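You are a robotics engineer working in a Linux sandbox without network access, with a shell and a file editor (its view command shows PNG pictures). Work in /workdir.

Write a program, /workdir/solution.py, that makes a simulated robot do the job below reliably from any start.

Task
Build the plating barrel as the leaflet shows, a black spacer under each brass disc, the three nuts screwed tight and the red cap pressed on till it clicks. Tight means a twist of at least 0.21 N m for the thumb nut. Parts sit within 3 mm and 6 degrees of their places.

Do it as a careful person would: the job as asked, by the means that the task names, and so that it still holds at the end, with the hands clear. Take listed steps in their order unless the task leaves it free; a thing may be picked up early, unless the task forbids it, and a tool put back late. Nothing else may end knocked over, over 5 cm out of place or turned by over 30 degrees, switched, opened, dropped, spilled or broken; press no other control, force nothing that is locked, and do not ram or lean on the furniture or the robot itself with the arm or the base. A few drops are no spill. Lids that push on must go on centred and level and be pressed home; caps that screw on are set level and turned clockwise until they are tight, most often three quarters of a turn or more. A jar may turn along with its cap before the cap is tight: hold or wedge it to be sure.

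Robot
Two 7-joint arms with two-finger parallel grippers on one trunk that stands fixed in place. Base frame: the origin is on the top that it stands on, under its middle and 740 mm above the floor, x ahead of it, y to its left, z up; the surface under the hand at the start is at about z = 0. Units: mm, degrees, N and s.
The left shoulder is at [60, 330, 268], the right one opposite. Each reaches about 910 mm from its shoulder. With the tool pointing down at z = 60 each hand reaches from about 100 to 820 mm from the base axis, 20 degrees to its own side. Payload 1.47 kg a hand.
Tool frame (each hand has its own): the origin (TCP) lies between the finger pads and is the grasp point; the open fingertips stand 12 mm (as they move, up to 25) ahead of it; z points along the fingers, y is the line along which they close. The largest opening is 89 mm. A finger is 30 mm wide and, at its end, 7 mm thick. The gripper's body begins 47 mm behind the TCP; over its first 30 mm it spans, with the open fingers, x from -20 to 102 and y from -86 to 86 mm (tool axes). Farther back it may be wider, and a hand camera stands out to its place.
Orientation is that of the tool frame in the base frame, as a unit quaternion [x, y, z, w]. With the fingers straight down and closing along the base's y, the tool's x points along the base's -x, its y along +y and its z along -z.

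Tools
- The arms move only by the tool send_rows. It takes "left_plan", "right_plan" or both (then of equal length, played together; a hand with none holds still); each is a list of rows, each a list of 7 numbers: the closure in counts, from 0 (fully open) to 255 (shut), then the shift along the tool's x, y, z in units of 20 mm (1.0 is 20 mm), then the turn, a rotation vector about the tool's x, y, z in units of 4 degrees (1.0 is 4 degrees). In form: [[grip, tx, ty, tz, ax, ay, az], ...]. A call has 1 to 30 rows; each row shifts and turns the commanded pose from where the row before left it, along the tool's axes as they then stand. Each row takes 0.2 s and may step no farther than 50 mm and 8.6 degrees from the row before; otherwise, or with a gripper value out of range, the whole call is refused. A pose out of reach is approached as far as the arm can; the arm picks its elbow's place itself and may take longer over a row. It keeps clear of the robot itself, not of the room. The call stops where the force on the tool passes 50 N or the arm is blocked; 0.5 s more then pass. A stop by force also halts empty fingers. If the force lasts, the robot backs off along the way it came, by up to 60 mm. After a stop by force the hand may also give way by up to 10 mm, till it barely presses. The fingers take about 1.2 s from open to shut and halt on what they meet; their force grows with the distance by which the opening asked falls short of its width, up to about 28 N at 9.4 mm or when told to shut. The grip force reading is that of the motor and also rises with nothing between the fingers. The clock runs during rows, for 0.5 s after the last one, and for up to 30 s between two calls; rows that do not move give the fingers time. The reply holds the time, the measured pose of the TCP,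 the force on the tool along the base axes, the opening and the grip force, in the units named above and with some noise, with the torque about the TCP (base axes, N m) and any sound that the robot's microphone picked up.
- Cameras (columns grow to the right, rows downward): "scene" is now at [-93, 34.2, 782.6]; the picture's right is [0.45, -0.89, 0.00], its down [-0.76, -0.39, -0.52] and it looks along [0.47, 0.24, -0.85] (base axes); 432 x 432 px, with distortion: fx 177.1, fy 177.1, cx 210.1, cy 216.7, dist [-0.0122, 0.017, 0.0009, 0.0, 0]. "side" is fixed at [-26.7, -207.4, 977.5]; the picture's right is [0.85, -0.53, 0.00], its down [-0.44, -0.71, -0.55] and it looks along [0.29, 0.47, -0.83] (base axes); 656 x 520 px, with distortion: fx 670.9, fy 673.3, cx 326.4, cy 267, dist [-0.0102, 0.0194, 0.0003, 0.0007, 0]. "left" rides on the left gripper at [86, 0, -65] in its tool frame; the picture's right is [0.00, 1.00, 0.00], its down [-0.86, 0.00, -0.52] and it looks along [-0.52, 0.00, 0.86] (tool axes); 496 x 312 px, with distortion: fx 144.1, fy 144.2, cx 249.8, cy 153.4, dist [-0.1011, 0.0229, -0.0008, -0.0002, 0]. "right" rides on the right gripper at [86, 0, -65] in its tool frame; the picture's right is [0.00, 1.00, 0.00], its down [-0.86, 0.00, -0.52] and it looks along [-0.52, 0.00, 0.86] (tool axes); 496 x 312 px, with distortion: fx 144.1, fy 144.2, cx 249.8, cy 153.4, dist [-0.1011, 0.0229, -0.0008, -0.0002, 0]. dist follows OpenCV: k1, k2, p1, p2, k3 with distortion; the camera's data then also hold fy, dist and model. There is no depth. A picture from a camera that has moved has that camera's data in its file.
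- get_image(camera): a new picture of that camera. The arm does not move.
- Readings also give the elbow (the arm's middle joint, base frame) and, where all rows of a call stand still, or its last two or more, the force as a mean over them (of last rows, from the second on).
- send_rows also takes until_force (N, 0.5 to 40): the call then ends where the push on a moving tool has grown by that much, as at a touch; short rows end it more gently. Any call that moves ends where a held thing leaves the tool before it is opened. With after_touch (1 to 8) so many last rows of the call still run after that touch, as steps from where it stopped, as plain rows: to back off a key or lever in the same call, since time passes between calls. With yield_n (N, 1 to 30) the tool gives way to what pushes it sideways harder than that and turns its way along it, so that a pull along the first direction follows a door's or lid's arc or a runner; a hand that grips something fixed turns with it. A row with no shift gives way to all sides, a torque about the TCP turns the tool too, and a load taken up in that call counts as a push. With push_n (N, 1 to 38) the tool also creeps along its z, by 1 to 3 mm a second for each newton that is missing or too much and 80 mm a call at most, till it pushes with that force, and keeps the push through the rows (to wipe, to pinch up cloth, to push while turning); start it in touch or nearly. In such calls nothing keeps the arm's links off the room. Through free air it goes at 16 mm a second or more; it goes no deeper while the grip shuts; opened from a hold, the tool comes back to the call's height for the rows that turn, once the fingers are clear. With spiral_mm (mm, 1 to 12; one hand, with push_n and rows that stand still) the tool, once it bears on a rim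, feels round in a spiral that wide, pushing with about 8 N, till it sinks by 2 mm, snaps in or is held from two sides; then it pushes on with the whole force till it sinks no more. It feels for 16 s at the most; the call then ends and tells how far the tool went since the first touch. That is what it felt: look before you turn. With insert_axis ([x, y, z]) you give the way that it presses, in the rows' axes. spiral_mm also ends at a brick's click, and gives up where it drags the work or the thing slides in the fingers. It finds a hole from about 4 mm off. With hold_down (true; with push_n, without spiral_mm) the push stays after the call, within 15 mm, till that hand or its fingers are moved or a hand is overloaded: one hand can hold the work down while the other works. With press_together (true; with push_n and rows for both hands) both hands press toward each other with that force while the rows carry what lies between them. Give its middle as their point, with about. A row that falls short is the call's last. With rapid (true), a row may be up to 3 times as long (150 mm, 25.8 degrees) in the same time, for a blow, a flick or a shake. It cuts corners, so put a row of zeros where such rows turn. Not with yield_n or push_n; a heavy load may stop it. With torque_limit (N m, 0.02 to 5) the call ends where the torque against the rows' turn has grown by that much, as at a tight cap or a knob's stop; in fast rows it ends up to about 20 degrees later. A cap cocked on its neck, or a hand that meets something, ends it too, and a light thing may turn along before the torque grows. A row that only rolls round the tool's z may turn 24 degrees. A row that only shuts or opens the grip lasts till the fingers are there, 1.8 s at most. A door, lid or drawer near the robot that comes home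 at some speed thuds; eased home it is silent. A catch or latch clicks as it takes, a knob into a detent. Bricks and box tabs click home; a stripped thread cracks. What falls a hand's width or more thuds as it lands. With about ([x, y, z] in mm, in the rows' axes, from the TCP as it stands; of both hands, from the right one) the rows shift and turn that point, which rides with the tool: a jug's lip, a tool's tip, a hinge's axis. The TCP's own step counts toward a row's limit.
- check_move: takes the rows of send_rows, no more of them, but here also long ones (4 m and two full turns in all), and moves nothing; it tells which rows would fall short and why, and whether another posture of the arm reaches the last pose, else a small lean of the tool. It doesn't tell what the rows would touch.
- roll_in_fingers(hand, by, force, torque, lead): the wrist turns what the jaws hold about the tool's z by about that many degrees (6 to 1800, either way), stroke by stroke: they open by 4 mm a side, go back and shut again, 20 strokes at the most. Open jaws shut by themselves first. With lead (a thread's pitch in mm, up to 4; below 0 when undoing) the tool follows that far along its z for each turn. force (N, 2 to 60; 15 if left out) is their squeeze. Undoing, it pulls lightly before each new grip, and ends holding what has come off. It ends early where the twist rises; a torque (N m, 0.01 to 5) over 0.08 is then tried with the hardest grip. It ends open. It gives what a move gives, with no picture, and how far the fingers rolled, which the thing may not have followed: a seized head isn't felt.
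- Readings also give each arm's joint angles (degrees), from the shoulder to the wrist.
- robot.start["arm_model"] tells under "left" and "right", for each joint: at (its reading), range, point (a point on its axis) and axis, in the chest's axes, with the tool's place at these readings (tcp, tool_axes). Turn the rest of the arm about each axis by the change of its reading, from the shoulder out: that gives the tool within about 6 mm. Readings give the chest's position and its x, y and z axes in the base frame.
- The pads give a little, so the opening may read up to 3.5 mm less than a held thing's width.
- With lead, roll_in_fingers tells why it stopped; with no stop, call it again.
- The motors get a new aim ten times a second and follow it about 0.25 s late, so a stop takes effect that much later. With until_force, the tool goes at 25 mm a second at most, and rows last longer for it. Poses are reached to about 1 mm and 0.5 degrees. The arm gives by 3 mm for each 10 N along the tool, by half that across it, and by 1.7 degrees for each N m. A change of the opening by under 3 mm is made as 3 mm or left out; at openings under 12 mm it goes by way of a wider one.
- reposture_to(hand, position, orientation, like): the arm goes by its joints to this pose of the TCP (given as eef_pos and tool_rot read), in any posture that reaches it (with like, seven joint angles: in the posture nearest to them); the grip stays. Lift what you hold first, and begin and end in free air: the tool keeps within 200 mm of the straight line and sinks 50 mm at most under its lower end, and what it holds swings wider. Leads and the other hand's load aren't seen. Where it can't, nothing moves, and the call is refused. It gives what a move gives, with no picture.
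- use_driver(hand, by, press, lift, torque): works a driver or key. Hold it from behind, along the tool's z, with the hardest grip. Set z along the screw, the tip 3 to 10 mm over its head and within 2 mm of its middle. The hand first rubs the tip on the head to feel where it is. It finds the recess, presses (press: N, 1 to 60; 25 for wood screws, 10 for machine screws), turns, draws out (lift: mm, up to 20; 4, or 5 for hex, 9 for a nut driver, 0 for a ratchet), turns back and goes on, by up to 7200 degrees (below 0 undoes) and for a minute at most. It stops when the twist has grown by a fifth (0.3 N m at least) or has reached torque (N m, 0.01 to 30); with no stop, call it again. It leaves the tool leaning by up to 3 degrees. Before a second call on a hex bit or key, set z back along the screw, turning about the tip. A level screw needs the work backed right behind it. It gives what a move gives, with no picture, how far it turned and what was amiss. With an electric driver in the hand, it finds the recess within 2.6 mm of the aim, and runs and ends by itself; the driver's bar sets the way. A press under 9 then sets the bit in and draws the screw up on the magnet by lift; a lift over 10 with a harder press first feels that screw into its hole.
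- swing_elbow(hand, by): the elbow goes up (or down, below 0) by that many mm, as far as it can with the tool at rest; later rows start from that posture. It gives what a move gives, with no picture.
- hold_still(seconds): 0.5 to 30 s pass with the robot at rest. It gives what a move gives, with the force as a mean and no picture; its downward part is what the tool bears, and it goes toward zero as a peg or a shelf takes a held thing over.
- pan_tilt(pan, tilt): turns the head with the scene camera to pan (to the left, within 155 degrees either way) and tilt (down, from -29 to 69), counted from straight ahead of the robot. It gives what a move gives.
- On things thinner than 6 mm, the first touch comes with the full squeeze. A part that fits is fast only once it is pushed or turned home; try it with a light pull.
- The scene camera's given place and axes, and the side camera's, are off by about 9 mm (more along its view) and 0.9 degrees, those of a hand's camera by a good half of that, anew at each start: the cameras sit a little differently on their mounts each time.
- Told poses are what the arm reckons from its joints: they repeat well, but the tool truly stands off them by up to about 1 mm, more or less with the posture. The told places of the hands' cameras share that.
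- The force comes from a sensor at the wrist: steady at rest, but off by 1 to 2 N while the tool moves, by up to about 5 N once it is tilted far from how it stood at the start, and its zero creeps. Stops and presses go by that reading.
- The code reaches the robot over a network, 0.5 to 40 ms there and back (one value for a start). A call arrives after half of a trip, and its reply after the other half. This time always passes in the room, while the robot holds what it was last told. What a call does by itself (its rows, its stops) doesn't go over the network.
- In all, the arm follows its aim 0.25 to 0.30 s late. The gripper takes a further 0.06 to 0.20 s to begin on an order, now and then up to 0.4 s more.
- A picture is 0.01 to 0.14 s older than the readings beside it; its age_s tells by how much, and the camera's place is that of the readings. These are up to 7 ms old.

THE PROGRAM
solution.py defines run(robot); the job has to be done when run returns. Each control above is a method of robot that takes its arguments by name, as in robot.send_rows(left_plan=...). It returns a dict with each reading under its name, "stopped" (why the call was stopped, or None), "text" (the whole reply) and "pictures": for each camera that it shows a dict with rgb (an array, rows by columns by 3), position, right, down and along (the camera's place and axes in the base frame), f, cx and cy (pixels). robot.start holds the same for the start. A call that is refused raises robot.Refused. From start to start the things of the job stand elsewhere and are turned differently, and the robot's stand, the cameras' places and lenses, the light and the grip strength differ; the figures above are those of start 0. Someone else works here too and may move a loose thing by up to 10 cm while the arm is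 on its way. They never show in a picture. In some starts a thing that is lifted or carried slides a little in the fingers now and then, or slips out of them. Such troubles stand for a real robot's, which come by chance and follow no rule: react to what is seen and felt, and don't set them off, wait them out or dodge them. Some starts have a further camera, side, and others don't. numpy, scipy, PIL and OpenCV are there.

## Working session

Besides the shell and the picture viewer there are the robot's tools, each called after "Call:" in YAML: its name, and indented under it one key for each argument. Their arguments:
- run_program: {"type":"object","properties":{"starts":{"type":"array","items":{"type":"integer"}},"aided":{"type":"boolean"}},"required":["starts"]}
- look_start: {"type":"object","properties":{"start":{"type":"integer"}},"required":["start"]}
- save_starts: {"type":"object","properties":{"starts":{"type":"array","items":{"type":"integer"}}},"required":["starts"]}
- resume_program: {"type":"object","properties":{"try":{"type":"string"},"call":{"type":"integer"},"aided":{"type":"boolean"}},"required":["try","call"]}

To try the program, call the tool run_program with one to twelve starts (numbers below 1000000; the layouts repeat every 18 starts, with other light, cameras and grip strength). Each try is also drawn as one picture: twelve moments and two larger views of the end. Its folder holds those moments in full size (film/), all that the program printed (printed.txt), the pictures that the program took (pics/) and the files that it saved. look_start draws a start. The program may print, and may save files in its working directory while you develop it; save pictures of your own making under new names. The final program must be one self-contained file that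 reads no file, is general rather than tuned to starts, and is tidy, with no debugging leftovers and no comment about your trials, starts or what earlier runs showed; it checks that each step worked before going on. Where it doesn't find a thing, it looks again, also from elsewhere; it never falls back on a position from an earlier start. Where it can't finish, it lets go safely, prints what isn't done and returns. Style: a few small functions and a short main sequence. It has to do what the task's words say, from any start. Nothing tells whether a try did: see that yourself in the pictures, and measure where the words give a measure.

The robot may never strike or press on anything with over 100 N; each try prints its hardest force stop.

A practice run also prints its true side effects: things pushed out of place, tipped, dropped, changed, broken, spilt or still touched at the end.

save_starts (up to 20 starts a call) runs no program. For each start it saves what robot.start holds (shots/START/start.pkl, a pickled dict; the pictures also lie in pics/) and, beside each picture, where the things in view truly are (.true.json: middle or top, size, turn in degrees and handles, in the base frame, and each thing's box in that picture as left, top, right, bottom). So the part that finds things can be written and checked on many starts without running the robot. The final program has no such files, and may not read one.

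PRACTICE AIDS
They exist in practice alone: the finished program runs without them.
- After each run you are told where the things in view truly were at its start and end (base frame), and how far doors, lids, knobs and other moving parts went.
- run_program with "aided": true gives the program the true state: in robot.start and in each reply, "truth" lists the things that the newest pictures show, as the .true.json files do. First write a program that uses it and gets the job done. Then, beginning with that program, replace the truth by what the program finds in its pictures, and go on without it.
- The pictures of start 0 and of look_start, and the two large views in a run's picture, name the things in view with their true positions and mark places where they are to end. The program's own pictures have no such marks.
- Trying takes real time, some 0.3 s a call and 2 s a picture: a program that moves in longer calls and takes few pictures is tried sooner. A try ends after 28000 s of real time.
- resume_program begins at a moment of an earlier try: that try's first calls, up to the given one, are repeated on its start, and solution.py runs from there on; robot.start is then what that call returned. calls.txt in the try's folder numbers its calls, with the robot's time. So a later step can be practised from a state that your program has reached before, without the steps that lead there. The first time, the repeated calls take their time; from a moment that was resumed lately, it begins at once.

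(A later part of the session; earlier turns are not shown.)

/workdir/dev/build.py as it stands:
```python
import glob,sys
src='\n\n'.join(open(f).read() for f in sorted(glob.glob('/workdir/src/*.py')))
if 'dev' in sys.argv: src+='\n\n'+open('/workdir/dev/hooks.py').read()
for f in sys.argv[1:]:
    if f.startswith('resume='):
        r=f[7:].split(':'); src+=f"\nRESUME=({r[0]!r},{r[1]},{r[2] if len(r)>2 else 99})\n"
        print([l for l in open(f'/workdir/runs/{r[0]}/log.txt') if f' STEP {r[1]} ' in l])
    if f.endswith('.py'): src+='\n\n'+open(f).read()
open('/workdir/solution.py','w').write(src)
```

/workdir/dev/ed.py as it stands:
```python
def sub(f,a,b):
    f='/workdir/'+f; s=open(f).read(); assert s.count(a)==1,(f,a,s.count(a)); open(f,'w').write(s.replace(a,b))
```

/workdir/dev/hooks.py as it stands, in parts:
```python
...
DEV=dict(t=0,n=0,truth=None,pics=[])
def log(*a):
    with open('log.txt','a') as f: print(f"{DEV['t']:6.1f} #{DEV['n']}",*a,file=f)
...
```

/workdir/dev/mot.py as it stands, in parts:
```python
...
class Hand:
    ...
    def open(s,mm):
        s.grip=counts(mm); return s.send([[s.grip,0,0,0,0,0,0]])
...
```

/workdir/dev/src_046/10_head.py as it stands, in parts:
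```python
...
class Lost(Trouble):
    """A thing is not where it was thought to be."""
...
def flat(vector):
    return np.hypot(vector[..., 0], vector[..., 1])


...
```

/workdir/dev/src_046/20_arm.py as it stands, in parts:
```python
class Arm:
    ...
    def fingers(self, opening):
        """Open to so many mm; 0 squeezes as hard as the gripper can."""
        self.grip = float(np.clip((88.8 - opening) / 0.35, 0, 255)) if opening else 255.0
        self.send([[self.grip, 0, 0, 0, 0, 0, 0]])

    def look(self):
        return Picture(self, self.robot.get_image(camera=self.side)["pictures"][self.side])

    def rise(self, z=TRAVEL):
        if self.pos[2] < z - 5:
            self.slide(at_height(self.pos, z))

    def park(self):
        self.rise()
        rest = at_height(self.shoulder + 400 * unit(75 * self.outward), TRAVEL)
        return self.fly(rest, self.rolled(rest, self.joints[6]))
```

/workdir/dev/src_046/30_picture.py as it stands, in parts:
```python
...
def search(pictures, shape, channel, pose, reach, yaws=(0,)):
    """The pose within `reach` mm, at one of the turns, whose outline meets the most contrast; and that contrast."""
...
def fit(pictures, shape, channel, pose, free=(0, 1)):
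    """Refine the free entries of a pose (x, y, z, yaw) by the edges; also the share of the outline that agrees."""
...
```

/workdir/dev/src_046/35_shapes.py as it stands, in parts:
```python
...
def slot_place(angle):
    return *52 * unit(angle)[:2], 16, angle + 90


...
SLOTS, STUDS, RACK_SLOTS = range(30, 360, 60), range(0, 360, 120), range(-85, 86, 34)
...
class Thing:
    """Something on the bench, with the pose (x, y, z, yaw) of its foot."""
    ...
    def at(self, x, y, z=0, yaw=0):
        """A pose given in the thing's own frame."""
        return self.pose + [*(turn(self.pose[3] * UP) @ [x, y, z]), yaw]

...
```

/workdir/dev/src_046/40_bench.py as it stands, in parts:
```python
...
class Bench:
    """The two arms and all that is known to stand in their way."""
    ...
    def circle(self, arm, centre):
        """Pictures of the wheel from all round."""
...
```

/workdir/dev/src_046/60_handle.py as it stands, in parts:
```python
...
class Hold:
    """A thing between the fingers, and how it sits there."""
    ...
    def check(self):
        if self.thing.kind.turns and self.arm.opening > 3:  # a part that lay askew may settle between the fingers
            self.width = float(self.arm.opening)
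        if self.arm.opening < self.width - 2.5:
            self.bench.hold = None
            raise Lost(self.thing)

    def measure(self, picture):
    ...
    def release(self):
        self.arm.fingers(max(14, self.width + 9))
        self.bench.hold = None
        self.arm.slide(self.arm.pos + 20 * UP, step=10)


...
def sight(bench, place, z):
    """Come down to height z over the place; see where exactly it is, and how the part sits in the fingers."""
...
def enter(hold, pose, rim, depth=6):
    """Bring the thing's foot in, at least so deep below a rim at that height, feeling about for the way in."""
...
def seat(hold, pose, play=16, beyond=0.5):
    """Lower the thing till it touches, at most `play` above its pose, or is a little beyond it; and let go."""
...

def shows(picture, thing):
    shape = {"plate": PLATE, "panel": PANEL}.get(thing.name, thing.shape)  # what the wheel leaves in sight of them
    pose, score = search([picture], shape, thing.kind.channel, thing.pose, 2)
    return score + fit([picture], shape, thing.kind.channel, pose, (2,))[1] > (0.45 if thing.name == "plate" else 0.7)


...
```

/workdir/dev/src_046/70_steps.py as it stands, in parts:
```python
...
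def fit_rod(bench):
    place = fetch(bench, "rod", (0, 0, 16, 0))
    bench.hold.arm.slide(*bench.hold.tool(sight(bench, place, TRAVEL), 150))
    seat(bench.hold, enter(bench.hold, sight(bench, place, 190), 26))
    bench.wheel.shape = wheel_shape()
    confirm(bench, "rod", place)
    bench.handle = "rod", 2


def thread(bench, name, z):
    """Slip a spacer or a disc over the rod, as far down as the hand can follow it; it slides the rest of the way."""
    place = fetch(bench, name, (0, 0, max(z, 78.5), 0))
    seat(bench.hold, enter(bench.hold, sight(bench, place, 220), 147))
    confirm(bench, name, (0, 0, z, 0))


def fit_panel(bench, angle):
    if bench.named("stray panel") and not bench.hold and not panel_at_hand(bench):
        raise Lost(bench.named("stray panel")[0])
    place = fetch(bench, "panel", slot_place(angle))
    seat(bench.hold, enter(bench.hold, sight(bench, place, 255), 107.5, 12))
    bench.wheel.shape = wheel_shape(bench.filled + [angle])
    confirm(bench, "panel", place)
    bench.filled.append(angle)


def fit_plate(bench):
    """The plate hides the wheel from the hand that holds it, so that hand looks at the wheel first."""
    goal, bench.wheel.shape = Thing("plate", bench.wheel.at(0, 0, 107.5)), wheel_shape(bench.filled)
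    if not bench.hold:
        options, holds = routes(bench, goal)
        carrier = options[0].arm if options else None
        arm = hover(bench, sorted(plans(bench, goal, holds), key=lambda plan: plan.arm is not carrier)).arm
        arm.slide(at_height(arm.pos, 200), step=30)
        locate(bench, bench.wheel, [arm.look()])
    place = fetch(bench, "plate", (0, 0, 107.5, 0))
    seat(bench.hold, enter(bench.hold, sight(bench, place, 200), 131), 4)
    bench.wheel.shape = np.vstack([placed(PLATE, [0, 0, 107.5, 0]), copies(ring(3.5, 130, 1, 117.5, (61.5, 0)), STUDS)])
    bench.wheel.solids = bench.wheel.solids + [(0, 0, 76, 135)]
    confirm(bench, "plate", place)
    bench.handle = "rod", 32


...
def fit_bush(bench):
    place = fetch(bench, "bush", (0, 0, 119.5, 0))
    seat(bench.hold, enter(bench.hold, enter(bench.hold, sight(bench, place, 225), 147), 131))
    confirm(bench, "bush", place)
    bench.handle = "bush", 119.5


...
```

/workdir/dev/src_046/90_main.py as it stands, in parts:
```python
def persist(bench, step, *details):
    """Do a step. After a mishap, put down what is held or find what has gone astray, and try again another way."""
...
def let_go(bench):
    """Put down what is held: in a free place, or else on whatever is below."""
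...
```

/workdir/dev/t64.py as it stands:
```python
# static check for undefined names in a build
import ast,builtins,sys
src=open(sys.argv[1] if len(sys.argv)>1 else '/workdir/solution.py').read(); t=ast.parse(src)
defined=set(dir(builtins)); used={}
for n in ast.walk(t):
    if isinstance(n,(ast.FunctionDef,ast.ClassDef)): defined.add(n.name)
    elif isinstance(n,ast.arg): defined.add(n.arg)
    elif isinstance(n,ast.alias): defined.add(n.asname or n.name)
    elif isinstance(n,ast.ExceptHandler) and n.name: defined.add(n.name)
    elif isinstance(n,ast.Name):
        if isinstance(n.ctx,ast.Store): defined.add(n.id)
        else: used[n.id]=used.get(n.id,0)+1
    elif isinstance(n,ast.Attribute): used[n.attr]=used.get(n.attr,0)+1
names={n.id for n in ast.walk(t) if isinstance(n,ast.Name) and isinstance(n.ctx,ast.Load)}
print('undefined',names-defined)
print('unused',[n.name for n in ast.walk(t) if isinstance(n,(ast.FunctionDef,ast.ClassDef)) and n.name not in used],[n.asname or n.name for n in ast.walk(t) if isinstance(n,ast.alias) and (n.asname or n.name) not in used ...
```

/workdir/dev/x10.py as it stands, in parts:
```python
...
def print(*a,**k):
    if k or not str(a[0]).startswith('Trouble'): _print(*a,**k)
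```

```bash
cd /workdir && cat > /tmp/e.py <<'EOF'
import sys; sys.path.insert(0,'dev')
from ed import sub
sub('src/60_handle.py','''        if self.arm.opening < self.width - 2.5:
            self.bench.hold = None
            raise Lost(self.thing)
''','''        if self.arm.opening < self.width - 2.5:
            self.release()  # the fingers may have shut on something else
            raise Lost(self.thing)
''')
sub('src/60_handle.py','''def shows(picture, thing):''','''def insert(hold, pose, rims, depth=6, play=16):
    """Bring the part in past these rims and seat it. If it slips out on the way, it may yet drop into its place."""
    with suppress(Lost):
        for rim in rims:
            pose = enter(hold, pose, rim, depth)
        seat(hold, pose, play)


def shows(picture, thing):''')
sub('src/70_steps.py','seat(bench.hold, enter(bench.hold, sight(bench, place, 190), 26))','insert(bench.hold, sight(bench, place, 190), [26])')
sub('src/70_steps.py','seat(bench.hold, enter(bench.hold, sight(bench, place, 220), 147))','insert(bench.hold, sight(bench, place, 220), [147])')
sub('src/70_steps.py','seat(bench.hold, enter(bench.hold, sight(bench, place, 255), 107.5, 12))','insert(bench.hold, sight(bench, place, 255), [107.5], depth=12)')
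sub('src/70_steps.py','seat(bench.hold, enter(bench.hold, sight(bench, place, 200), 131), 4)','insert(bench.hold, sight(bench, place, 200), [131], play=4)')
sub('src/70_steps.py','seat(bench.hold, enter(bench.hold, enter(bench.hold, sight(bench, place, 225), 147), 131))','insert(bench.hold, sight(bench, place, 225), [147, 131])')
EOF
python3 /tmp/e.py; cat src/63_panel.py; grep -n "\.check()" src/*.py
```

```text
HALF = np.array([24, 2.5, 45])  # a panel's half width, thickness and length
SKIN = np.array([cell for cell in product(*(np.r_[-1, np.arange(1 - n, n, 2) / n, 1] for n in (10, 1, 18)))
                 if np.sum(np.abs(cell) == 1) == 1])  # patches of one size all over it, in those units


def stray_beige(picture, panels):
    """How much each pixel speaks for a panel other than these; a thing that might hide one says little against it."""
    logs = np.log(picture.colours[:182])
    warmth, redness = logs @ BEIGE, logs[..., 0] - logs[..., 1]
    beige = np.clip(np.min([warmth / 0.19, (0.75 - warmth) / 0.3, (0.15 - redness) / 0.08], 0), 0, 1)
    votes = cv2.morphologyEx(beige, cv2.MORPH_OPEN, np.ones((3, 3))) - 0.5
    votes[(votes < 0) & (np.ptp(logs, axis=2) > 0.12)] /= 4
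    for panel in panels:
        x, y, _, top = panel.solids[0]
        corners = np.array([panel.at(*corner)[:3]
                            for corner in product((-x - 1, x + 1), (-y - 0.5, y + 0.5), (-2, top + 2))])
        cv2.fillConvexPoly(votes, cv2.convexHull(np.int32(picture.project(corners) + 0.5)), 0)
    return votes


def support(picture, votes, points):
    return cv2.remap(votes, np.float32(picture.project(points)), None, cv2.INTER_LINEAR)


def coverage(picture, votes, middles, axes):
    """For each pose of a panel, the votes within its silhouette."""
    eye, camera = picture.camera()
    facing = np.maximum(np.einsum("ni,nij->nj", eye - middles, axes) @ np.trunc(SKIN).T, 0)
    area = 500 * facing / np.maximum((middles - eye) @ camera[:, 2:], 100) ** 3
    return np.sum(area * support(picture, votes, middles[:, None] + SKIN * HALF @ axes.transpose(0, 2, 1)), 1)


def spot_panel(bench, pictures):
    """The middle and the axes of the panel, in any attitude, that explains the most stray beige; and its score."""
    known = bench.named("panel") + bench.named("stray panel") + bench.slots(bench.filled)
    views = [(picture, stray_beige(picture, known)) for picture in pictures]
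    cells = np.vstack([GROUND[::5, ::5] + z * UP for z in range(5, 110, 20)])
    hints = sum(support(picture, cv2.dilate(votes, np.ones((5, 5))), cells)
                / np.sum((cells - picture.camera()[0]) ** 2, 2)
                for picture, votes in views)
    hints[clearance(cells, bench.named("leaflet") + bench.named("wall")) < 10] = -1
    cells = cells.reshape(-1, 3)[np.argsort(-hints.ravel())[:100]]
    random = np.random.default_rng(0)
    middles, axes = np.tile(cells, (15, 1)), turn(random.normal(0, 120, (1500, 3)))
    for spread in np.geomspace(14, 0.4, 24):
        middles[:, 2] = np.maximum(middles[:, 2], abs(axes[:, 2]) @ HALF)
        scores = sum(coverage(*view, middles, axes) for view in views) * (1 - middles[:, 2] / 1000)
        best = np.tile(np.argsort(-scores)[:40], 10)
        jolt = random.normal(0, spread, (2, 400, 3)) * random.random((400, 1)) * (np.arange(400) >= 40)[:, None]
        middles, axes = middles[best] + jolt[0], turn(2 * jolt[1]) @ axes[best]
    return middles[0], axes[0], scores.max()


def seek_panel(bench, place):
    """Find the stray panel, round its last place or else all over the bench, and see from all sides how it lies."""
    pictures = []
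    for _ in range(4):
        bench.use(min(bench.arms, key=lambda arm: abs(flat(place - arm.shoulder) - 350)))
        pictures += bench.views(place, (-30, 85))
        middle, axes, score = spot_panel(bench, pictures) if pictures else (place, None, 0)
        if score < 0.15:
            pictures += bench.overview()
            middle, axes, score = spot_panel(bench, pictures)
        elif flat(middle - place) < 60:
            return middle, axes
        place = middle if score > 0.1 else bench.wheel.pose[:3]
    raise GiveUp("a panel is nowhere to be seen")


def probe(point, yaw, **traits):
    """A stand-in for a stray panel, to plan the fingertips to a point of it."""
    thing = Thing("lying panel", [*point[:2], max(point[2], 0), yaw])
    thing.kind = thing.kind._replace(tips=3, **traits)
    return thing


def pinches(bench, middle, axes):
    """Ways to take a panel that lies askew, reaching down till they touch: by its faces if steep, else by its sides."""
    points, grabs = middle + SKIN * HALF @ axes.T, []
    if abs(axes[2, 1]) < 0.6:
        for depth in (30, 20, 12):
            top, across = points[points[:, 2] > points[:, 2].max() - depth], bearing(axes[:, 1])
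            grabs.append((at_height(top.mean(0), top[:, 2].min()), across + 90, np.ptp(top @ unit(across)),
                          2 - depth / 15, 8))
    elif abs(axes[2, 0]) < 0.45:
        grabs = [(middle + along * axes[:, 2] - (24 * abs(axes[2, 0]) + 2.5) * UP, bearing(axes[:, 2]), 48,
                  abs(along) / 15, 18) for along in (0, -18, 18, -34, 34)]
    options = [plan._replace(cost=plan.cost + extra, pos=plan.pos - deeper * UP)
               for point, yaw, width, extra, deeper in grabs
               if all(panel.distance(point) > width / 2 + 7 for panel in bench.named("panel"))
               for plan in plans(bench, probe(point, yaw, width=width, leans=(0, 20, -20)))]
    return sorted((plan for plan in options if plan.cost < 16), key=lambda plan: plan.cost)


def presses(bench, middle, axes):
    """Ways to press on a panel and draw it into the open, with the shift. The tips hold only along their width."""
    def bother(way):
        path = clearance((footprint + np.linspace(0, way, int(flat(way) / 10))[:, None]), bench.things)
        end = Thing("lying panel", [*(middle + way)[:2], 0, bearing(axes[:, 2])])
        return (50 * np.sum(np.mean(path < 1, 1)) + flat(way) / 10
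                + flat(end.pose[:2] - np.clip(end.pose[:2], *bench.area()))
                - min(path[-1].min(), 30) / 2 + 20 * (not plans(bench, end, product(bench.arms, [0]))))

    def passable(plan, way):
        shifts = np.vstack([np.linspace(0, way, 6)[1:], way - plan.thing.pose[2] * UP])
        return clearance(plan.pos + gripper(0) @ plan.rot.T + shifts[:, None], bench.things).min() > 2

    footprint = (middle + SKIN[::7] * HALF @ axes.T) * [1, 1, 0]
    spots = [middle + axes @ [x, 0, z] + 2.5 * UP for x, z in product((0, -14, 14), (0, -30, 30))]
    touches = [plan for point in spots
               for plan in plans(bench, probe(point, bearing(axes[:, 2]), width=-14, period=30))]
    for way in sorted((reach * unit(angle) for reach in (40, 70, 100, 130) for angle in range(0, 360, 15)),
                      key=bother)[:20]:
        lead = unit(bearing(way))
        options = sorted((plan for plan in touches if abs(unit(plan.heading) @ lead) > 0.85),
                         key=lambda plan: (plan.cost + flat(plan.thing.pose[:3] - middle - 20 * lead) / 10
                                           + plan.pos[2] / 10))
        if options := list(islice((plan for plan in options if passable(plan, way)), 6)):
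            return options, way
    return None


def draw_out(bench, options, way):
    """Press on a panel with the shut fingers and draw it along; gives how far the hand went."""
    plan = hover(bench, options)
    arm = plan.arm
    arm.fingers(0)
    arm.slide(plan.pos + 40 * UP, step=30)
    if not arm.lower(plan.pos - 15 * UP, 15, 3):
        for _ in range(5):
            if flat(plan.pos + way - arm.pos) > 10:
                arm.slide(at_height(plan.pos + way, arm.pos[2]), step=4.5, push_n=5)
    arm.slide(arm.pos + 30 * UP, step=10)
    arm.rise()
    return at_height(arm.pos - plan.pos, 0)


def panel_at_hand(bench):
    return any(grips(bench, panel) for panel in bench.named("panel"))


def leave(bench, panel, points):
    """Leave a stray panel lying if it is clear of the wheel and another can be had: an empty rack leaves more room."""
    panel.become("stray panel", panel.pose)
    panel.solids = [(*abs((points - panel.pose[:3]) @ turn(panel.pose[3] * UP)).max(0)[:2], 0, points[:, 2].max())]
    bench.things.append(panel)
    if np.all(flat(points - bench.wheel.pose[:3]) > 58 + 0.3 * points[:, 2]) and panel_at_hand(bench):
        return True
    bench.remove(panel)
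    return False


def stand_panel(bench, panel):
    """Work a stray panel into the open, a move at a time, and stand it up."""
    for _ in range(8):
        bench.remove(panel)
        middle, axes = seek_panel(bench, panel.pose[:3])
        points, up = middle + SKIN * HALF @ axes.T, abs(axes[2]).argmax()
        alone = clearance(points * [1, 1, 0], bench.things).min() > 8
        settled = alone or abs(axes[2, up]) > 0.993 and middle[2] - HALF[up] < 5
        slots = [slot.pose for slot in bench.holders("panel") + bench.slots(set(SLOTS) - set(bench.filled))
                 if flat(slot.pose[:3] - middle) < 12 and abs(axes[2, 2]) > 0.98]
        pose = slots[0] if slots else [*middle[:2], 0, bearing(axes[:, 2 * (up < 2)])]
        panel.become("panel", pose)
        if slots or up == 2 and settled:
            return bench.things.append(panel)
        if leave(bench, panel, points):
            return
        panel.become("lying panel" if up else "lying edgewise panel", pose)
        if options := settled and plans(bench, panel, turning_holds(bench, panel.name)):
            rack = bench.named("rack")[0]
            locate(bench, rack, bench.views(rack.pose[:3]))
            pick(bench, options)
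            bench.hold.quarter_turn()
            return set_aside(bench)
        panel.become("lying panel", [*middle[:2], points[:, 2].min(), pose[3]])
        if options := pinches(bench, middle, axes):
            pick(bench, options)
            hold = bench.hold
            hold.thing, hold.offset = panel, hold.offset + (panel.pose - hold.thing.pose)[:3] @ hold.arm.rot
            set_aside(bench, turning_holds(bench, panel.name))
        elif found := presses(bench, middle, axes):
            panel.pose[:3] += draw_out(bench, *found)
        elif leave(bench, panel, points * [1, 1, 0]):  # it will sink once the panel that it leans on is gone
            return
        else:
            raise GiveUp("a panel lies where the hands cannot get at it")
    raise GiveUp("a panel cannot be stood up")
src/60_handle.py:116:            return bench.hold.check()
src/60_handle.py:126:    hold.check()
src/60_handle.py:198:    bench.hold.check()
src/60_handle.py:206:    hold.check()
src/60_handle.py:234:        hold.check()
src/60_handle.py:247:    hold.check()
src/70_steps.py:80:        hold.check()
src/70_steps.py:112:        hold.check()
```

```bash
cd /workdir && cat > dev/x11.py <<'EOF'
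_hl=Hold.lower
def hlower(h,pose,z,speed,force):
    dz=DEV.get('dropz')
    if dz is not None and z<dz<h.pose()[2] and flat(pose-DEV['aim'])<6:
        if not _hl(h,pose,dz,speed,force): return False
        DEV['dropz']=None; log('DROPPED',h.thing.name,h.pose())
        h.arm.fingers(max(h.width+3,13)); h.arm.fingers(0); return False
    return _hl(h,pose,z,speed,force)
Hold.lower=hlower
_ins=insert
def insert(hold,pose,rims,depth=6,play=16):
    rng=DEV['rng']; DEV['aim']=pose
    b=DEV['bench']; name=hold.thing.name
    DEV['dropz']=max(pose[2]+2,rims[0]-rng.choice([2,5,12,30])) if rng.random()<0.8 else None
    _ins(hold,pose,rims,depth,play); DEV['dropz']=None
def absent(b,name,place):
    arm=b.working; part=Thing(name,b.wheel.at(*place)); log('NEG',name)
    arm.rise(215); v=[shows(arm.look(),part)]+[shows(p,part) for p in b.circle(arm,b.wheel.pose[:3])]
    print('absent',name,''.join('Y' if x else '.' for x in v)); log('NEGEND')
def _run(robot):
    b=Bench(robot); persist(b,Bench.survey); DEV['rng']=np.random.default_rng(int(abs(b.wheel.pose[0]*100)))
    try:
        persist(b,fit_rod)
        for l in range(3):
            if l!=1: absent(b,'spacer',(0,0,30+24*l,0))
            persist(b,thread,'spacer',30+24*l)
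            if l==1: absent(b,'disc',(0,0,46+24*l,0))
            persist(b,thread,'disc',46+24*l)
        for a in SLOTS:
            if a==150: absent(b,'panel',slot_place(a))
            persist(b,fit_panel,a)
        persist(b,fit_plate); absent(b,'bush',(0,0,119.5,0)); persist(b,fit_bush); absent(b,'cap',(0,0,142,0)); absent(b,'nut',(61.5,0,117.5,0))
        print('all ok')
    except GiveUp as e:
        print('FAIL',e)
        if b.hold: let_go(b)
    b.working.park()
EOF
python3 dev/build.py dev dev/x11.py
```

```text
(no output)
```

Call:
run_program:
  starts: [2,9,13,17]

```text
start 2: the program ran to its end; ended at 835 s after 629 calls; force stops 0; side effects: none; picture: runs/047_start2/film.png
truly, at the start (base frame, mm): barrel gear wheel middle [308.0, 171.0, 65.0], turned -89.0 degrees; punched panel middle [230.0, 310.0, 53.0], turned -90.0 degrees; punched panel middle [264.0, 310.0, 53.0], turned -90.0 degrees; punched panel middle [298.0, 310.0, 53.0], turned -90.0 degrees; punched panel middle [332.0, 310.0, 53.0], turned -90.0 degrees; punched panel middle [366.0, 310.0, 53.0], turned -90.0 degrees; punched panel middle [400.0, 310.0, 53.0], turned -90.0 degrees; contact rod middle [387.0, -49.0, 74.0], turned -94.0 degrees; spacer middle [410.0, 58.0, 8.0], turned 163.0 degrees; contact disc middle [163.0, 238.0, 4.0], turned -114.0 degrees; spacer middle [192.0, 36.0, 8.0], turned 2.0 degrees; contact disc middle [146.0, 60.0, 4.0], turned 120.0 degrees; spacer middle [175.0, 159.0, 8.0], turned -74.0 degrees; contact disc middle [317.0, -156.0, 22.0], turned -94.0 degrees; end plate middle [328.0, 487.0, 12.0], turned 26.0 degrees; bearing bush middle [425.0, 112.0, 11.0], turned 94.0 degrees
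truly, at the end (base frame, mm): barrel gear wheel middle [308.0, 170.0, 65.0], turned -89.0 degrees; punched panel middle [256.0, 170.0, 61.0], turned -90.0 degrees; punched panel middle [282.0, 214.0, 61.0], turned 30.0 degrees; punched panel middle [283.0, 124.0, 61.0], turned -30.0 degrees; punched panel middle [335.0, 125.0, 61.0], turned 31.0 degrees; punched panel middle [360.0, 170.0, 61.0], turned -89.0 degrees; punched panel middle [334.0, 215.0, 61.0], turned -29.0 degrees; contact rod middle [309.0, 170.0, 82.0], turned -79.0 degrees; spacer middle [308.0, 170.0, 62.0], turned -157.0 degrees; contact disc middle [309.0, 169.0, 98.0], turned -44.0 degrees; spacer middle [308.0, 170.0, 38.0], turned 33.0 degrees; contact disc middle [309.0, 170.0, 74.0], turned 117.0 degrees; spacer middle [308.0, 170.0, 86.0], turned 19.0 degrees; contact disc middle [309.0, 169.0, 50.0], turned -71.0 degrees; end plate middle [309.0, 170.0, 119.0], turned 31.0 degrees; bearing bush middle [309.0, 170.0, 130.0], turned 92.0 degrees
absent spacer ......
Trouble: the disc is not where it should be.
absent disc ...Y..
absent spacer ......
absent panel ......
Trouble: the plate is not where it should be.
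absent bush ......
absent cap ......
absent nut ......
all ok

start 9: the program ran to its end; ended at 660 s after 518 calls; force stops 0; side effects: none; picture: runs/047_start9/film.png
truly, at the start (base frame, mm): barrel gear wheel middle [241.0, 252.0, 65.0], turned 95.0 degrees; punched panel middle [180.0, 413.0, 53.0], turned -84.0 degrees; punched panel middle [213.0, 416.0, 53.0], turned -84.0 degrees; punched panel middle [247.0, 420.0, 53.0], turned -84.0 degrees; punched panel middle [281.0, 423.0, 53.0], turned -84.0 degrees; punched panel middle [315.0, 427.0, 53.0], turned -84.0 degrees; punched panel middle [349.0, 430.0, 53.0], turned -84.0 degrees; contact rod middle [352.0, 52.0, 74.0], turned -90.0 degrees; spacer middle [443.0, 82.0, 8.0], turned -35.0 degrees; contact disc middle [151.0, 94.0, 4.0], turned 55.0 degrees; spacer middle [137.0, 36.0, 8.0], turned 5.0 degrees; contact disc middle [432.0, 128.0, 4.0], turned 94.0 degrees; spacer middle [229.0, -61.0, 26.0], turned -90.0 degrees; contact disc middle [380.0, 219.0, 4.0], turned 82.0 degrees; end plate middle [310.0, 610.0, 12.0], turned -114.0 degrees; bearing bush middle [335.0, 127.0, 11.0], turned 99.0 degrees
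truly, at the end (base frame, mm): barrel gear wheel middle [242.0, 251.0, 65.0], turned 95.0 degrees; punched panel middle [190.0, 245.0, 61.0], turned 95.0 degrees; punched panel middle [220.0, 203.0, 61.0], turned 155.0 degrees; punched panel middle [263.0, 298.0, 61.0], turned 155.0 degrees; punched panel middle [211.0, 292.0, 61.0], turned -145.0 degrees; punched panel middle [272.0, 208.0, 61.0], turned -145.0 degrees; punched panel middle [293.0, 255.0, 61.0], turned 95.0 degrees; contact rod middle [242.0, 250.0, 82.0], turned -63.0 degrees; spacer middle [242.0, 250.0, 86.0], turned 31.0 degrees; contact disc middle [242.0, 250.0, 74.0], turned 96.0 degrees; spacer middle [242.0, 250.0, 38.0], turned 53.0 degrees; contact disc middle [242.0, 250.0, 98.0], turned 118.0 degrees; spacer middle [242.0, 250.0, 62.0], turned -35.0 degrees; contact disc middle [241.0, 251.0, 50.0], turned 81.0 degrees; end plate middle [241.0, 251.0, 119.0], turned -145.0 degrees; bearing bush middle [242.0, 250.0, 130.0], turned 145.0 degrees
absent spacer ......
absent disc Y..Y..
absent spacer ......
absent panel ......
absent bush ......
absent cap ......
absent nut ......
all ok

start 13: the program ran to its end; ended at 781 s after 593 calls; force stops 0; side effects: none; picture: runs/047_start13/film.png
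truly, at the start (base frame, mm): barrel gear wheel middle [211.0, -166.0, 65.0], turned 89.0 degrees; punched panel middle [136.0, 39.0, 53.0], turned -110.0 degrees; punched panel middle [168.0, 27.0, 53.0], turned -110.0 degrees; punched panel middle [200.0, 16.0, 53.0], turned -110.0 degrees; punched panel middle [232.0, 4.0, 53.0], turned -110.0 degrees; punched panel middle [264.0, -8.0, 53.0], turned -110.0 degrees; punched panel middle [296.0, -19.0, 53.0], turned -110.0 degrees; contact rod middle [360.0, -334.0, 74.0], turned -92.0 degrees; spacer middle [407.0, -62.0, 8.0], turned 72.0 degrees; contact disc middle [145.0, -489.0, 4.0], turned 87.0 degrees; spacer middle [361.0, -119.0, 8.0], turned 10.0 degrees; contact disc middle [433.0, -330.0, 4.0], turned -6.0 degrees; spacer middle [396.0, -176.0, 8.0], turned 130.0 degrees; contact disc middle [363.0, -243.0, 4.0], turned 14.0 degrees; end plate middle [465.0, 174.0, 12.0], turned -179.0 degrees; bearing bush middle [427.0, -113.0, 11.0], turned 113.0 degrees
truly, at the end (base frame, mm): barrel gear wheel middle [211.0, -166.0, 65.0], turned 89.0 degrees; punched panel middle [186.0, -121.0, 61.0], turned -151.0 degrees; punched panel middle [238.0, -122.0, 61.0], turned 149.0 degrees; punched panel middle [160.0, -166.0, 61.0], turned -91.0 degrees; punched panel middle [185.0, -211.0, 61.0], turned 149.0 degrees; punched panel middle [237.0, -211.0, 61.0], turned -151.0 degrees; punched panel middle [264.0, -168.0, 61.0], turned -91.0 degrees; contact rod middle [211.0, -166.0, 82.0], turned -44.0 degrees; spacer middle [211.0, -167.0, 62.0], turned 39.0 degrees; contact disc middle [211.0, -166.0, 98.0], turned 174.0 degrees; spacer middle [211.0, -167.0, 38.0], turned 34.0 degrees; contact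 disc middle [211.0, -166.0, 50.0], turned 32.0 degrees; spacer middle [211.0, -166.0, 86.0], turned -170.0 degrees; contact disc middle [212.0, -166.0, 74.0], turned 37.0 degrees; end plate middle [211.0, -166.0, 119.0], turned 89.0 degrees; bearing bush middle [211.0, -166.0, 130.0], turned 81.0 degrees
absent spacer ......
Trouble: the spacer is not where it should be.
absent disc ......
absent spacer ....Y.
absent panel ......
absent bush ......
absent cap ......
absent nut ......
all ok

start 17: the program ran to its end; ended at 870 s after 638 calls; force stops 0; side effects: none; picture: runs/047_start17/film.png
truly, at the start (base frame, mm): barrel gear wheel middle [227.0, 263.0, 65.0], turned -2.0 degrees; punched panel middle [210.0, 429.0, 53.0], turned -91.0 degrees; punched panel middle [244.0, 429.0, 53.0], turned -91.0 degrees; punched panel middle [278.0, 429.0, 53.0], turned -91.0 degrees; punched panel middle [312.0, 428.0, 53.0], turned -91.0 degrees; punched panel middle [346.0, 428.0, 53.0], turned -91.0 degrees; punched panel middle [380.0, 428.0, 53.0], turned -91.0 degrees; contact rod middle [324.0, 41.0, 74.0], turned -95.0 degrees; spacer middle [336.0, 246.0, 8.0], turned 159.0 degrees; contact disc middle [262.0, 46.0, 22.0], turned -95.0 degrees; spacer middle [181.0, 132.0, 8.0], turned -16.0 degrees; contact disc middle [94.0, 214.0, 4.0], turned -16.0 degrees; spacer middle [86.0, 152.0, 8.0], turned 165.0 degrees; contact disc middle [252.0, -65.0, 22.0], turned -95.0 degrees; end plate middle [195.0, 626.0, 12.0], turned 15.0 degrees; bearing bush middle [285.0, 125.0, 11.0], turned -162.0 degrees
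truly, at the end (base frame, mm): barrel gear wheel middle [252.0, 280.0, 65.0], turned -2.0 degrees; punched panel middle [208.0, 307.0, 61.0], turned -122.0 degrees; punched panel middle [206.0, 255.0, 61.0], turned 118.0 degrees; punched panel middle [250.0, 227.0, 61.0], turned 178.0 degrees; punched panel middle [296.0, 252.0, 61.0], turned -122.0 degrees; punched panel middle [298.0, 304.0, 61.0], turned 118.0 degrees; contact rod middle [252.0, 280.0, 82.0], turned -61.0 degrees; spacer middle [252.0, 280.0, 62.0], turned 139.0 degrees; contact disc middle [252.0, 280.0, 50.0], turned -49.0 degrees; spacer middle [252.0, 280.0, 86.0], turned 18.0 degrees; contact disc middle [252.0, 280.0, 98.0], turned 26.0 degrees; spacer middle [252.0, 280.0, 38.0], turned -140.0 degrees; contact disc middle [251.0, 280.0, 74.0], turned -66.0 degrees; end plate middle [251.0, 280.0, 119.0], turned -123.0 degrees; bearing bush middle [252.0, 280.0, 130.0], turned -101.0 degrees; thumb nut middle [395.0, 43.0, 8.0], turned -108.0 degrees
absent spacer ......
Trouble: the spacer is not where it should be.
absent disc Y.....
absent spacer ......
absent panel ......
absent bush ......
absent cap ......
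absent nut ......
all ok
```

```bash
cd /workdir && grep -c DROPPED runs/047*/log.txt; python3 - <<'EOF'
import glob,re,collections,numpy as np
P=collections.defaultdict(list);N=collections.defaultdict(list)
for f in sorted(glob.glob('runs/04[0-7]*/log.txt')):
    neg=False;k=0
    for l in open(f):
        if ' NEG ' in l: neg=True;k=0
        if 'NEGEND' in l: neg=False
        m=re.search(r'shows (\w+) pic(\d+) (-?[\d.]+)\+(-?[\d.]+) dz (-?[\d.]+)',l)
        if m:
            (N if neg else P)[m[1]].append((float(m[3]),float(m[4]),float(m[5]),f[5:-8],m[2]))
for n in P:
    a=np.array([p[:3] for p in P[n]]); s=a[:,0]+a[:,1]
    print(n,len(a),'sum min %.2f p2 %.2f med %.2f'%(s.min(),np.percentile(s,2),np.median(s)),'score min %.2f'%a[:,0].min(),'dz',np.percentile(a[:,2],[0,1,50,99,100]).round(1))
    print('   low',[p for p in P[n] if p[0]+p[1]<0.8 and n!='plate'][:8])
    print('   NEG',[p[:3] for p in N[n] if p[0]+p[1]>0.45])
EOF
sed -n '/^def search/,/^def calibrate/p' src/30_picture.py
```

```text
runs/047_start13/log.txt:14
runs/047_start17/log.txt:11
runs/047_start2/log.txt:11
runs/047_start9/log.txt:13
rod 61 sum min 1.07 p2 1.07 med 1.29 score min 0.43 dz [-1.5 -1.4  0.4  1.9  2.6]
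   low []
   NEG []
spacer 90 sum min 0.77 p2 0.80 med 1.29 score min 0.25 dz [-2.7 -1.8  1.2  4.5  6.2]
   low [(0.25, 0.52, 3.7, '042_start3', '123'), (0.28, 0.51, 3.5, '042_start4', '117')]
   NEG [(0.2, 0.39, 7.1), (0.25, 0.37, 5.6), (0.21, 0.46, 3.7), (0.33, 0.39, 1.8), (0.2, 0.38, 7.3), (0.23, 0.38, 2.9), (0.18, 0.28, 6.1), (0.15, 0.31, 6.5), (0.27, 0.41, 1.7), (0.1, 0.42, -11.3), (0.08, 0.4, -10.7), (0.27, 0.4, 3.0), (0.13, 0.43, 12.0), (0.25, 0.38, 1.4), (0.17, 0.4, 3.2), (0.16, 0.37, 10.1), (0.2, 0.43, 2.9), (0.16, 0.46, 7.5), (0.27, 0.41, 3.5), (0.25, 0.33, 5.0), (0.24, 0.42, 3.0), (0.29, 0.41, 4.4)]
disc 86 sum min 0.80 p2 1.00 med 1.14 score min 0.41 dz [-2.3 -2.  -0.5  1.9  2. ]
   low []
   NEG [(0.24, 0.32, -7.9), (0.21, 0.26, -5.3), (0.32, 0.34, -16.2), (0.23, 0.32, -12.3), (0.22, 0.28, -9.1), (0.25, 0.52, -15.9), (0.26, 0.3, -17.7), (0.24, 0.35, -15.0), (0.29, 0.33, -13.0), (0.23, 0.27, -4.0), (0.24, 0.29, -18.6), (0.23, 0.47, -14.9), (0.22, 0.4, -15.2), (0.24, 0.37, -14.6), (0.44, 0.53, -18.2), (0.23, 0.33, -9.8), (0.25, 0.31, 0.0), (0.26, 0.47, -15.4), (0.22, 0.28, 2.0), (0.24, 0.24, 5.9), (0.34, 0.4, -12.6), (0.24, 0.33, -14.0), (0.25, 0.32, -14.7)]
panel 222 sum min 0.95 p2 1.13 med 1.64 score min 0.67 dz [-3.3 -3.3 -1.3  3.1  6.7]
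   low []
   NEG []
plate 42 sum min 0.12 p2 0.14 med 0.80 score min 0.01 dz [-2.9 -2.5  0.2  4.2  5. ]
   low []
   NEG []
nut 60 sum min 1.32 p2 1.35 med 1.60 score min 0.70 dz [-2.5 -2.2 -0.6  1.1  1.3]
   low []
   NEG []
bush 22 sum min 1.40 p2 1.45 med 1.64 score min 0.78 dz [-1.2 -1.2 -0.2  1.3  1.4]
   low []
   NEG [(0.19, 0.34, -0.1), (0.16, 0.31, -1.8), (0.25, 0.38, -2.8), (0.2, 0.38, -2.3), (0.17, 0.37, -3.2), (0.15, 0.31, -3.5), (0.21, 0.38, -1.6), (0.22, 0.44, -4.6), (0.12, 0.37, -5.8)]
cap 17 sum min 1.29 p2 1.29 med 1.45 score min 0.72 dz [-2.1 -2.1 -1.2 -0.2 -0.2]
   low []
   NEG [(0.13, 0.34, 9.1)]
def search(pictures, shape, channel, pose, reach, yaws=(0,)):
    """The pose within `reach` mm, at one of the turns, whose outline meets the most contrast; and that contrast."""
    steps = np.linspace(-reach, reach, 2 * min(reach, 12) + 1)
    shifts = np.stack(np.meshgrid(steps, steps, 0, 0), -1).reshape(-1, 4)
    scores = np.zeros((len(yaws), len(shifts)))
    for picture in pictures:
        for score, yaw in zip(scores, yaws):
            start = pose + [0, 0, 0, yaw]
            pixels, normals = outline(picture, shape, start)
            rates = np.array([outline(picture, shape, start + shift)[0] - pixels for shift in np.eye(4)[:2]])
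            pixels = pixels + np.einsum("si,ipk->spk", shifts[:, :2], np.clip(rates, -3, 3))
            step = picture.sample(pixels - normals, channel) - picture.sample(pixels + normals, channel)
            score += np.tanh(contrast(step, shape) / 0.2).mean(1) / len(pictures)
    yaw, shift = np.unravel_index(scores.argmax(), scores.shape)
    return pose + shifts[shift] + [0, 0, 0, yaws[yaw]], scores.max()


def scan(picture, shape, channel, pose, way, reach):
    """How far along a direction the outline meets the most contrast, the nearer the likelier; and that contrast."""
    shifts, scores = np.arange(-reach, reach + 0.1, 0.2), []
    for shift in shifts:
        pixels, normals = outline(picture, shape, pose + [*shift * way, 0])
        inside, outside = (picture.sample(pixels + half * normals, channel, 230) for half in (-0.7, 0.7))
        scores.append(contrast(inside - outside, shape).mean() / (1 + abs(shift) / 15))
    return shifts[np.argmax(scores)], max(scores)


def edges(picture, shape, channel, pose, reach):
    """The strongest edge near each outline point: its pixel, the normal there and a weight."""
    pixels, normals = outline(picture, shape, pose)
    steps = np.arange(-reach - 0.5, reach + 0.51, 0.125)
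    profile = picture.sample(pixels + steps[:, None, None] * normals, channel)
    slope = contrast(profile[:-8] - profile[8:], shape)
    best = slope.argmax(0)
    weight = np.clip(slope.max(0) / 0.06, 0, 1) * (best > 0) * (best < len(slope) - 1)
    return pixels + steps[4 + best, None] * normals, normals, weight


def misfit(pictures, shape, pose, found):
    return np.concatenate([weight * np.sum((outline(picture, shape, pose)[0] - pixels) * normals, 1)
                           for picture, (pixels, normals, weight) in zip(pictures, found)])


def fit(pictures, shape, channel, pose, free=(0, 1)):
    """Refine the free entries of a pose (x, y, z, yaw) by the edges; also the share of the outline that agrees."""
    basis = np.eye(4)[list(free)]
    for reach in (2.5, 2, 1.5):
        found = [edges(picture, shape, channel, pose, reach) for picture in pictures]
        change = least_squares(lambda x: np.r_[misfit(pictures, shape, pose + x @ basis, found), x / 50],
                               np.zeros(len(basis)), loss="cauchy", f_scale=0.4, xtol=1e-3, ftol=1e-4).x
        pose = pose + change @ basis
    weights = np.concatenate([weight for _, _, weight in found])
    return pose, np.mean(weights * (abs(misfit(pictures, shape, pose, found)) < 0.7))


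def calibrate(arm, pictures, shape, pose):
```

```bash
cd /workdir && cat > /tmp/e.py <<'EOF'
import sys; sys.path.insert(0,'dev')
from ed import sub
sub('src/60_handle.py','''    return score + fit([picture], shape, thing.kind.channel, pose, (2,))[1] > (0.45 if thing.name == "plate" else 0.7)
''','''    pose, support = fit([picture], shape, thing.kind.channel, pose, (2,))
    return score + support > (0.45 if thing.name == "plate" else 0.75) and abs(pose[2] - thing.pose[2]) < 8
''')
sub('src/60_handle.py','''def shows(picture, thing):
''','''def shows(picture, thing):
    """Whether a picture shows a part at its place and height on the wheel."""
''')
EOF
python3 /tmp/e.py; grep -h "shows plate" runs/04*/log.txt | awk '{split($6,a,"+"); printf "%.2f/%s ", a[1]+a[2], $8}'; echo; for f in runs/04*/log.txt; do grep "shows plate" $f | awk -v f=$f '{split($6,a,"+"); if (a[1]+a[2]<0.6) print f, $0}'; done | cut -c1-150;  for f in runs/04*/log.txt; do grep -v NEG $f | grep "shows spacer" | awk -v f=$f '{split($6,a,"+"); if (a[1]+a[2]<0.95 && f !~ /047/) print f, $0}'; done | cut -c1-150
```

```text
0.92/-0.9 0.80/0.9 0.70/3.0 0.19/-0.3 0.19/-0.7 0.14/5.0 0.12/-2.0 0.16/0.4 0.85/-0.3 0.84/0.2 0.97/-0.1 0.69/0.8 0.24/2.4 0.16/0.1 0.29/-2.9 0.22/0.1 0.15/2.5 0.89/1.1 0.83/1.1 1.00/0.5 0.96/-0.4 0.98/0.1 0.76/-0.1 0.85/0.6 0.99/-0.6 0.80/0.5 0.81/0.0 0.93/0.5 0.98/-0.6 0.86/0.1 1.01/-0.5 0.78/1.3 0.71/0.7 0.72/1.6 0.86/-0.3 0.84/-0.1 0.60/2.1 1.07/-1.3 0.94/0.4 0.73/-0.6 0.79/0.6 0.80/2.2 
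runs/040_start24/log.txt  588.4 #431   shows plate pic69 0.06+0.13 dz -0.3 true None
runs/040_start24/log.txt  588.4 #431   shows plate pic70 0.06+0.13 dz -0.7 true None
runs/040_start24/log.txt  588.4 #431   shows plate pic71 0.03+0.11 dz 5.0 true None
runs/040_start24/log.txt  588.4 #431   shows plate pic72 0.04+0.08 dz -2.0 true None
runs/040_start24/log.txt  588.4 #431   shows plate pic73 0.04+0.12 dz 0.4 true None
runs/040_start33/log.txt  783.7 #573   shows plate pic92 0.04+0.20 dz 2.4 true None
runs/040_start33/log.txt  783.7 #573   shows plate pic93 0.02+0.14 dz 0.1 true None
runs/040_start33/log.txt  783.7 #573   shows plate pic94 0.07+0.22 dz -2.9 true None
runs/040_start33/log.txt  783.7 #573   shows plate pic95 0.05+0.17 dz 0.1 true None
runs/040_start33/log.txt  783.7 #573   shows plate pic96 0.01+0.14 dz 2.5 true None
runs/040_start20/log.txt  157.9 #97   shows spacer pic27 0.40+0.50 dz 1.1 true None
runs/040_start24/log.txt  156.6 #97   shows spacer pic27 0.35+0.51 dz 4.3 true None
runs/040_start25/log.txt  158.7 #97   shows spacer pic27 0.35+0.50 dz -0.3 true None
runs/040_start29/log.txt  154.2 #98   shows spacer pic27 0.36+0.56 dz 1.3 true None
runs/040_start31/log.txt  163.0 #100   shows spacer pic27 0.38+0.43 dz -0.8 true None
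runs/042_start1/log.txt  762.7 #446   shows spacer pic121 0.32+0.58 dz 6.2 true [315. 315.  30.  58. 180.]
runs/042_start11/log.txt  954.0 #585   shows spacer pic156 0.31+0.59 dz 1.4 true [223.  47.  30. 173.   0.]
runs/042_start3/log.txt  770.3 #519   shows spacer pic123 0.25+0.52 dz 3.7 true [280.  39.  30.  84. 180.]
runs/042_start4/log.txt  743.4 #501   shows spacer pic117 0.28+0.51 dz 3.5 true [291.  40.  30.  43.   0.]
runs/045_start38/log.txt  168.4 #101   shows spacer pic27 0.46+0.42 dz -2.7 true None
runs/045_start42/log.txt  167.1 #101   shows spacer pic27 0.46+0.45 dz 3.8 true None
runs/045_start44/log.txt  168.1 #100   shows spacer pic27 0.44+0.49 dz -1.7 true None
```

```bash
cd /workdir && sed -i 's/else 0.75) and abs(pose\[2\]/else 0.7) and abs(pose[2]/' src/60_handle.py && python3 dev/build.py && python3 dev/t64.py; diff runs/046_start50/solution.py solution.py; awk 'length>120' solution.py; wc -l solution.py
```

```text
undefined set()
unused ['run'] []
910c910
<             self.bench.hold = None
---
>             self.release()  # the fingers may have shut on something else
1132a1133,1140
> def insert(hold, pose, rims, depth=6, play=16):
>     """Bring the part in past these rims and seat it. If it slips out on the way, it may yet drop into its place."""
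>     with suppress(Lost):
>         for rim in rims:
>             pose = enter(hold, pose, rim, depth)
>         seat(hold, pose, play)
> 
> 
1133a1142
>     """Whether a picture shows a part at its place and height on the wheel."""
1136c1145,1146
<     return score + fit([picture], shape, thing.kind.channel, pose, (2,))[1] > (0.45 if thing.name == "plate" else 0.7)
---
>     pose, support = fit([picture], shape, thing.kind.channel, pose, (2,))
>     return score + support > (0.45 if thing.name == "plate" else 0.7) and abs(pose[2] - thing.pose[2]) < 8
1423c1433
<     seat(bench.hold, enter(bench.hold, sight(bench, place, 190), 26))
---
>     insert(bench.hold, sight(bench, place, 190), [26])
1432c1442
<     seat(bench.hold, enter(bench.hold, sight(bench, place, 220), 147))
---
>     insert(bench.hold, sight(bench, place, 220), [147])
1440c1450
<     seat(bench.hold, enter(bench.hold, sight(bench, place, 255), 107.5, 12))
---
>     insert(bench.hold, sight(bench, place, 255), [107.5], depth=12)
1456c1466
<     seat(bench.hold, enter(bench.hold, sight(bench, place, 200), 131), 4)
---
>     insert(bench.hold, sight(bench, place, 200), [131], play=4)
1514c1524
<     seat(bench.hold, enter(bench.hold, enter(bench.hold, sight(bench, place, 225), 147), 131))
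---
>     insert(bench.hold, sight(bench, place, 225), [147, 131])
1600 solution.py
```

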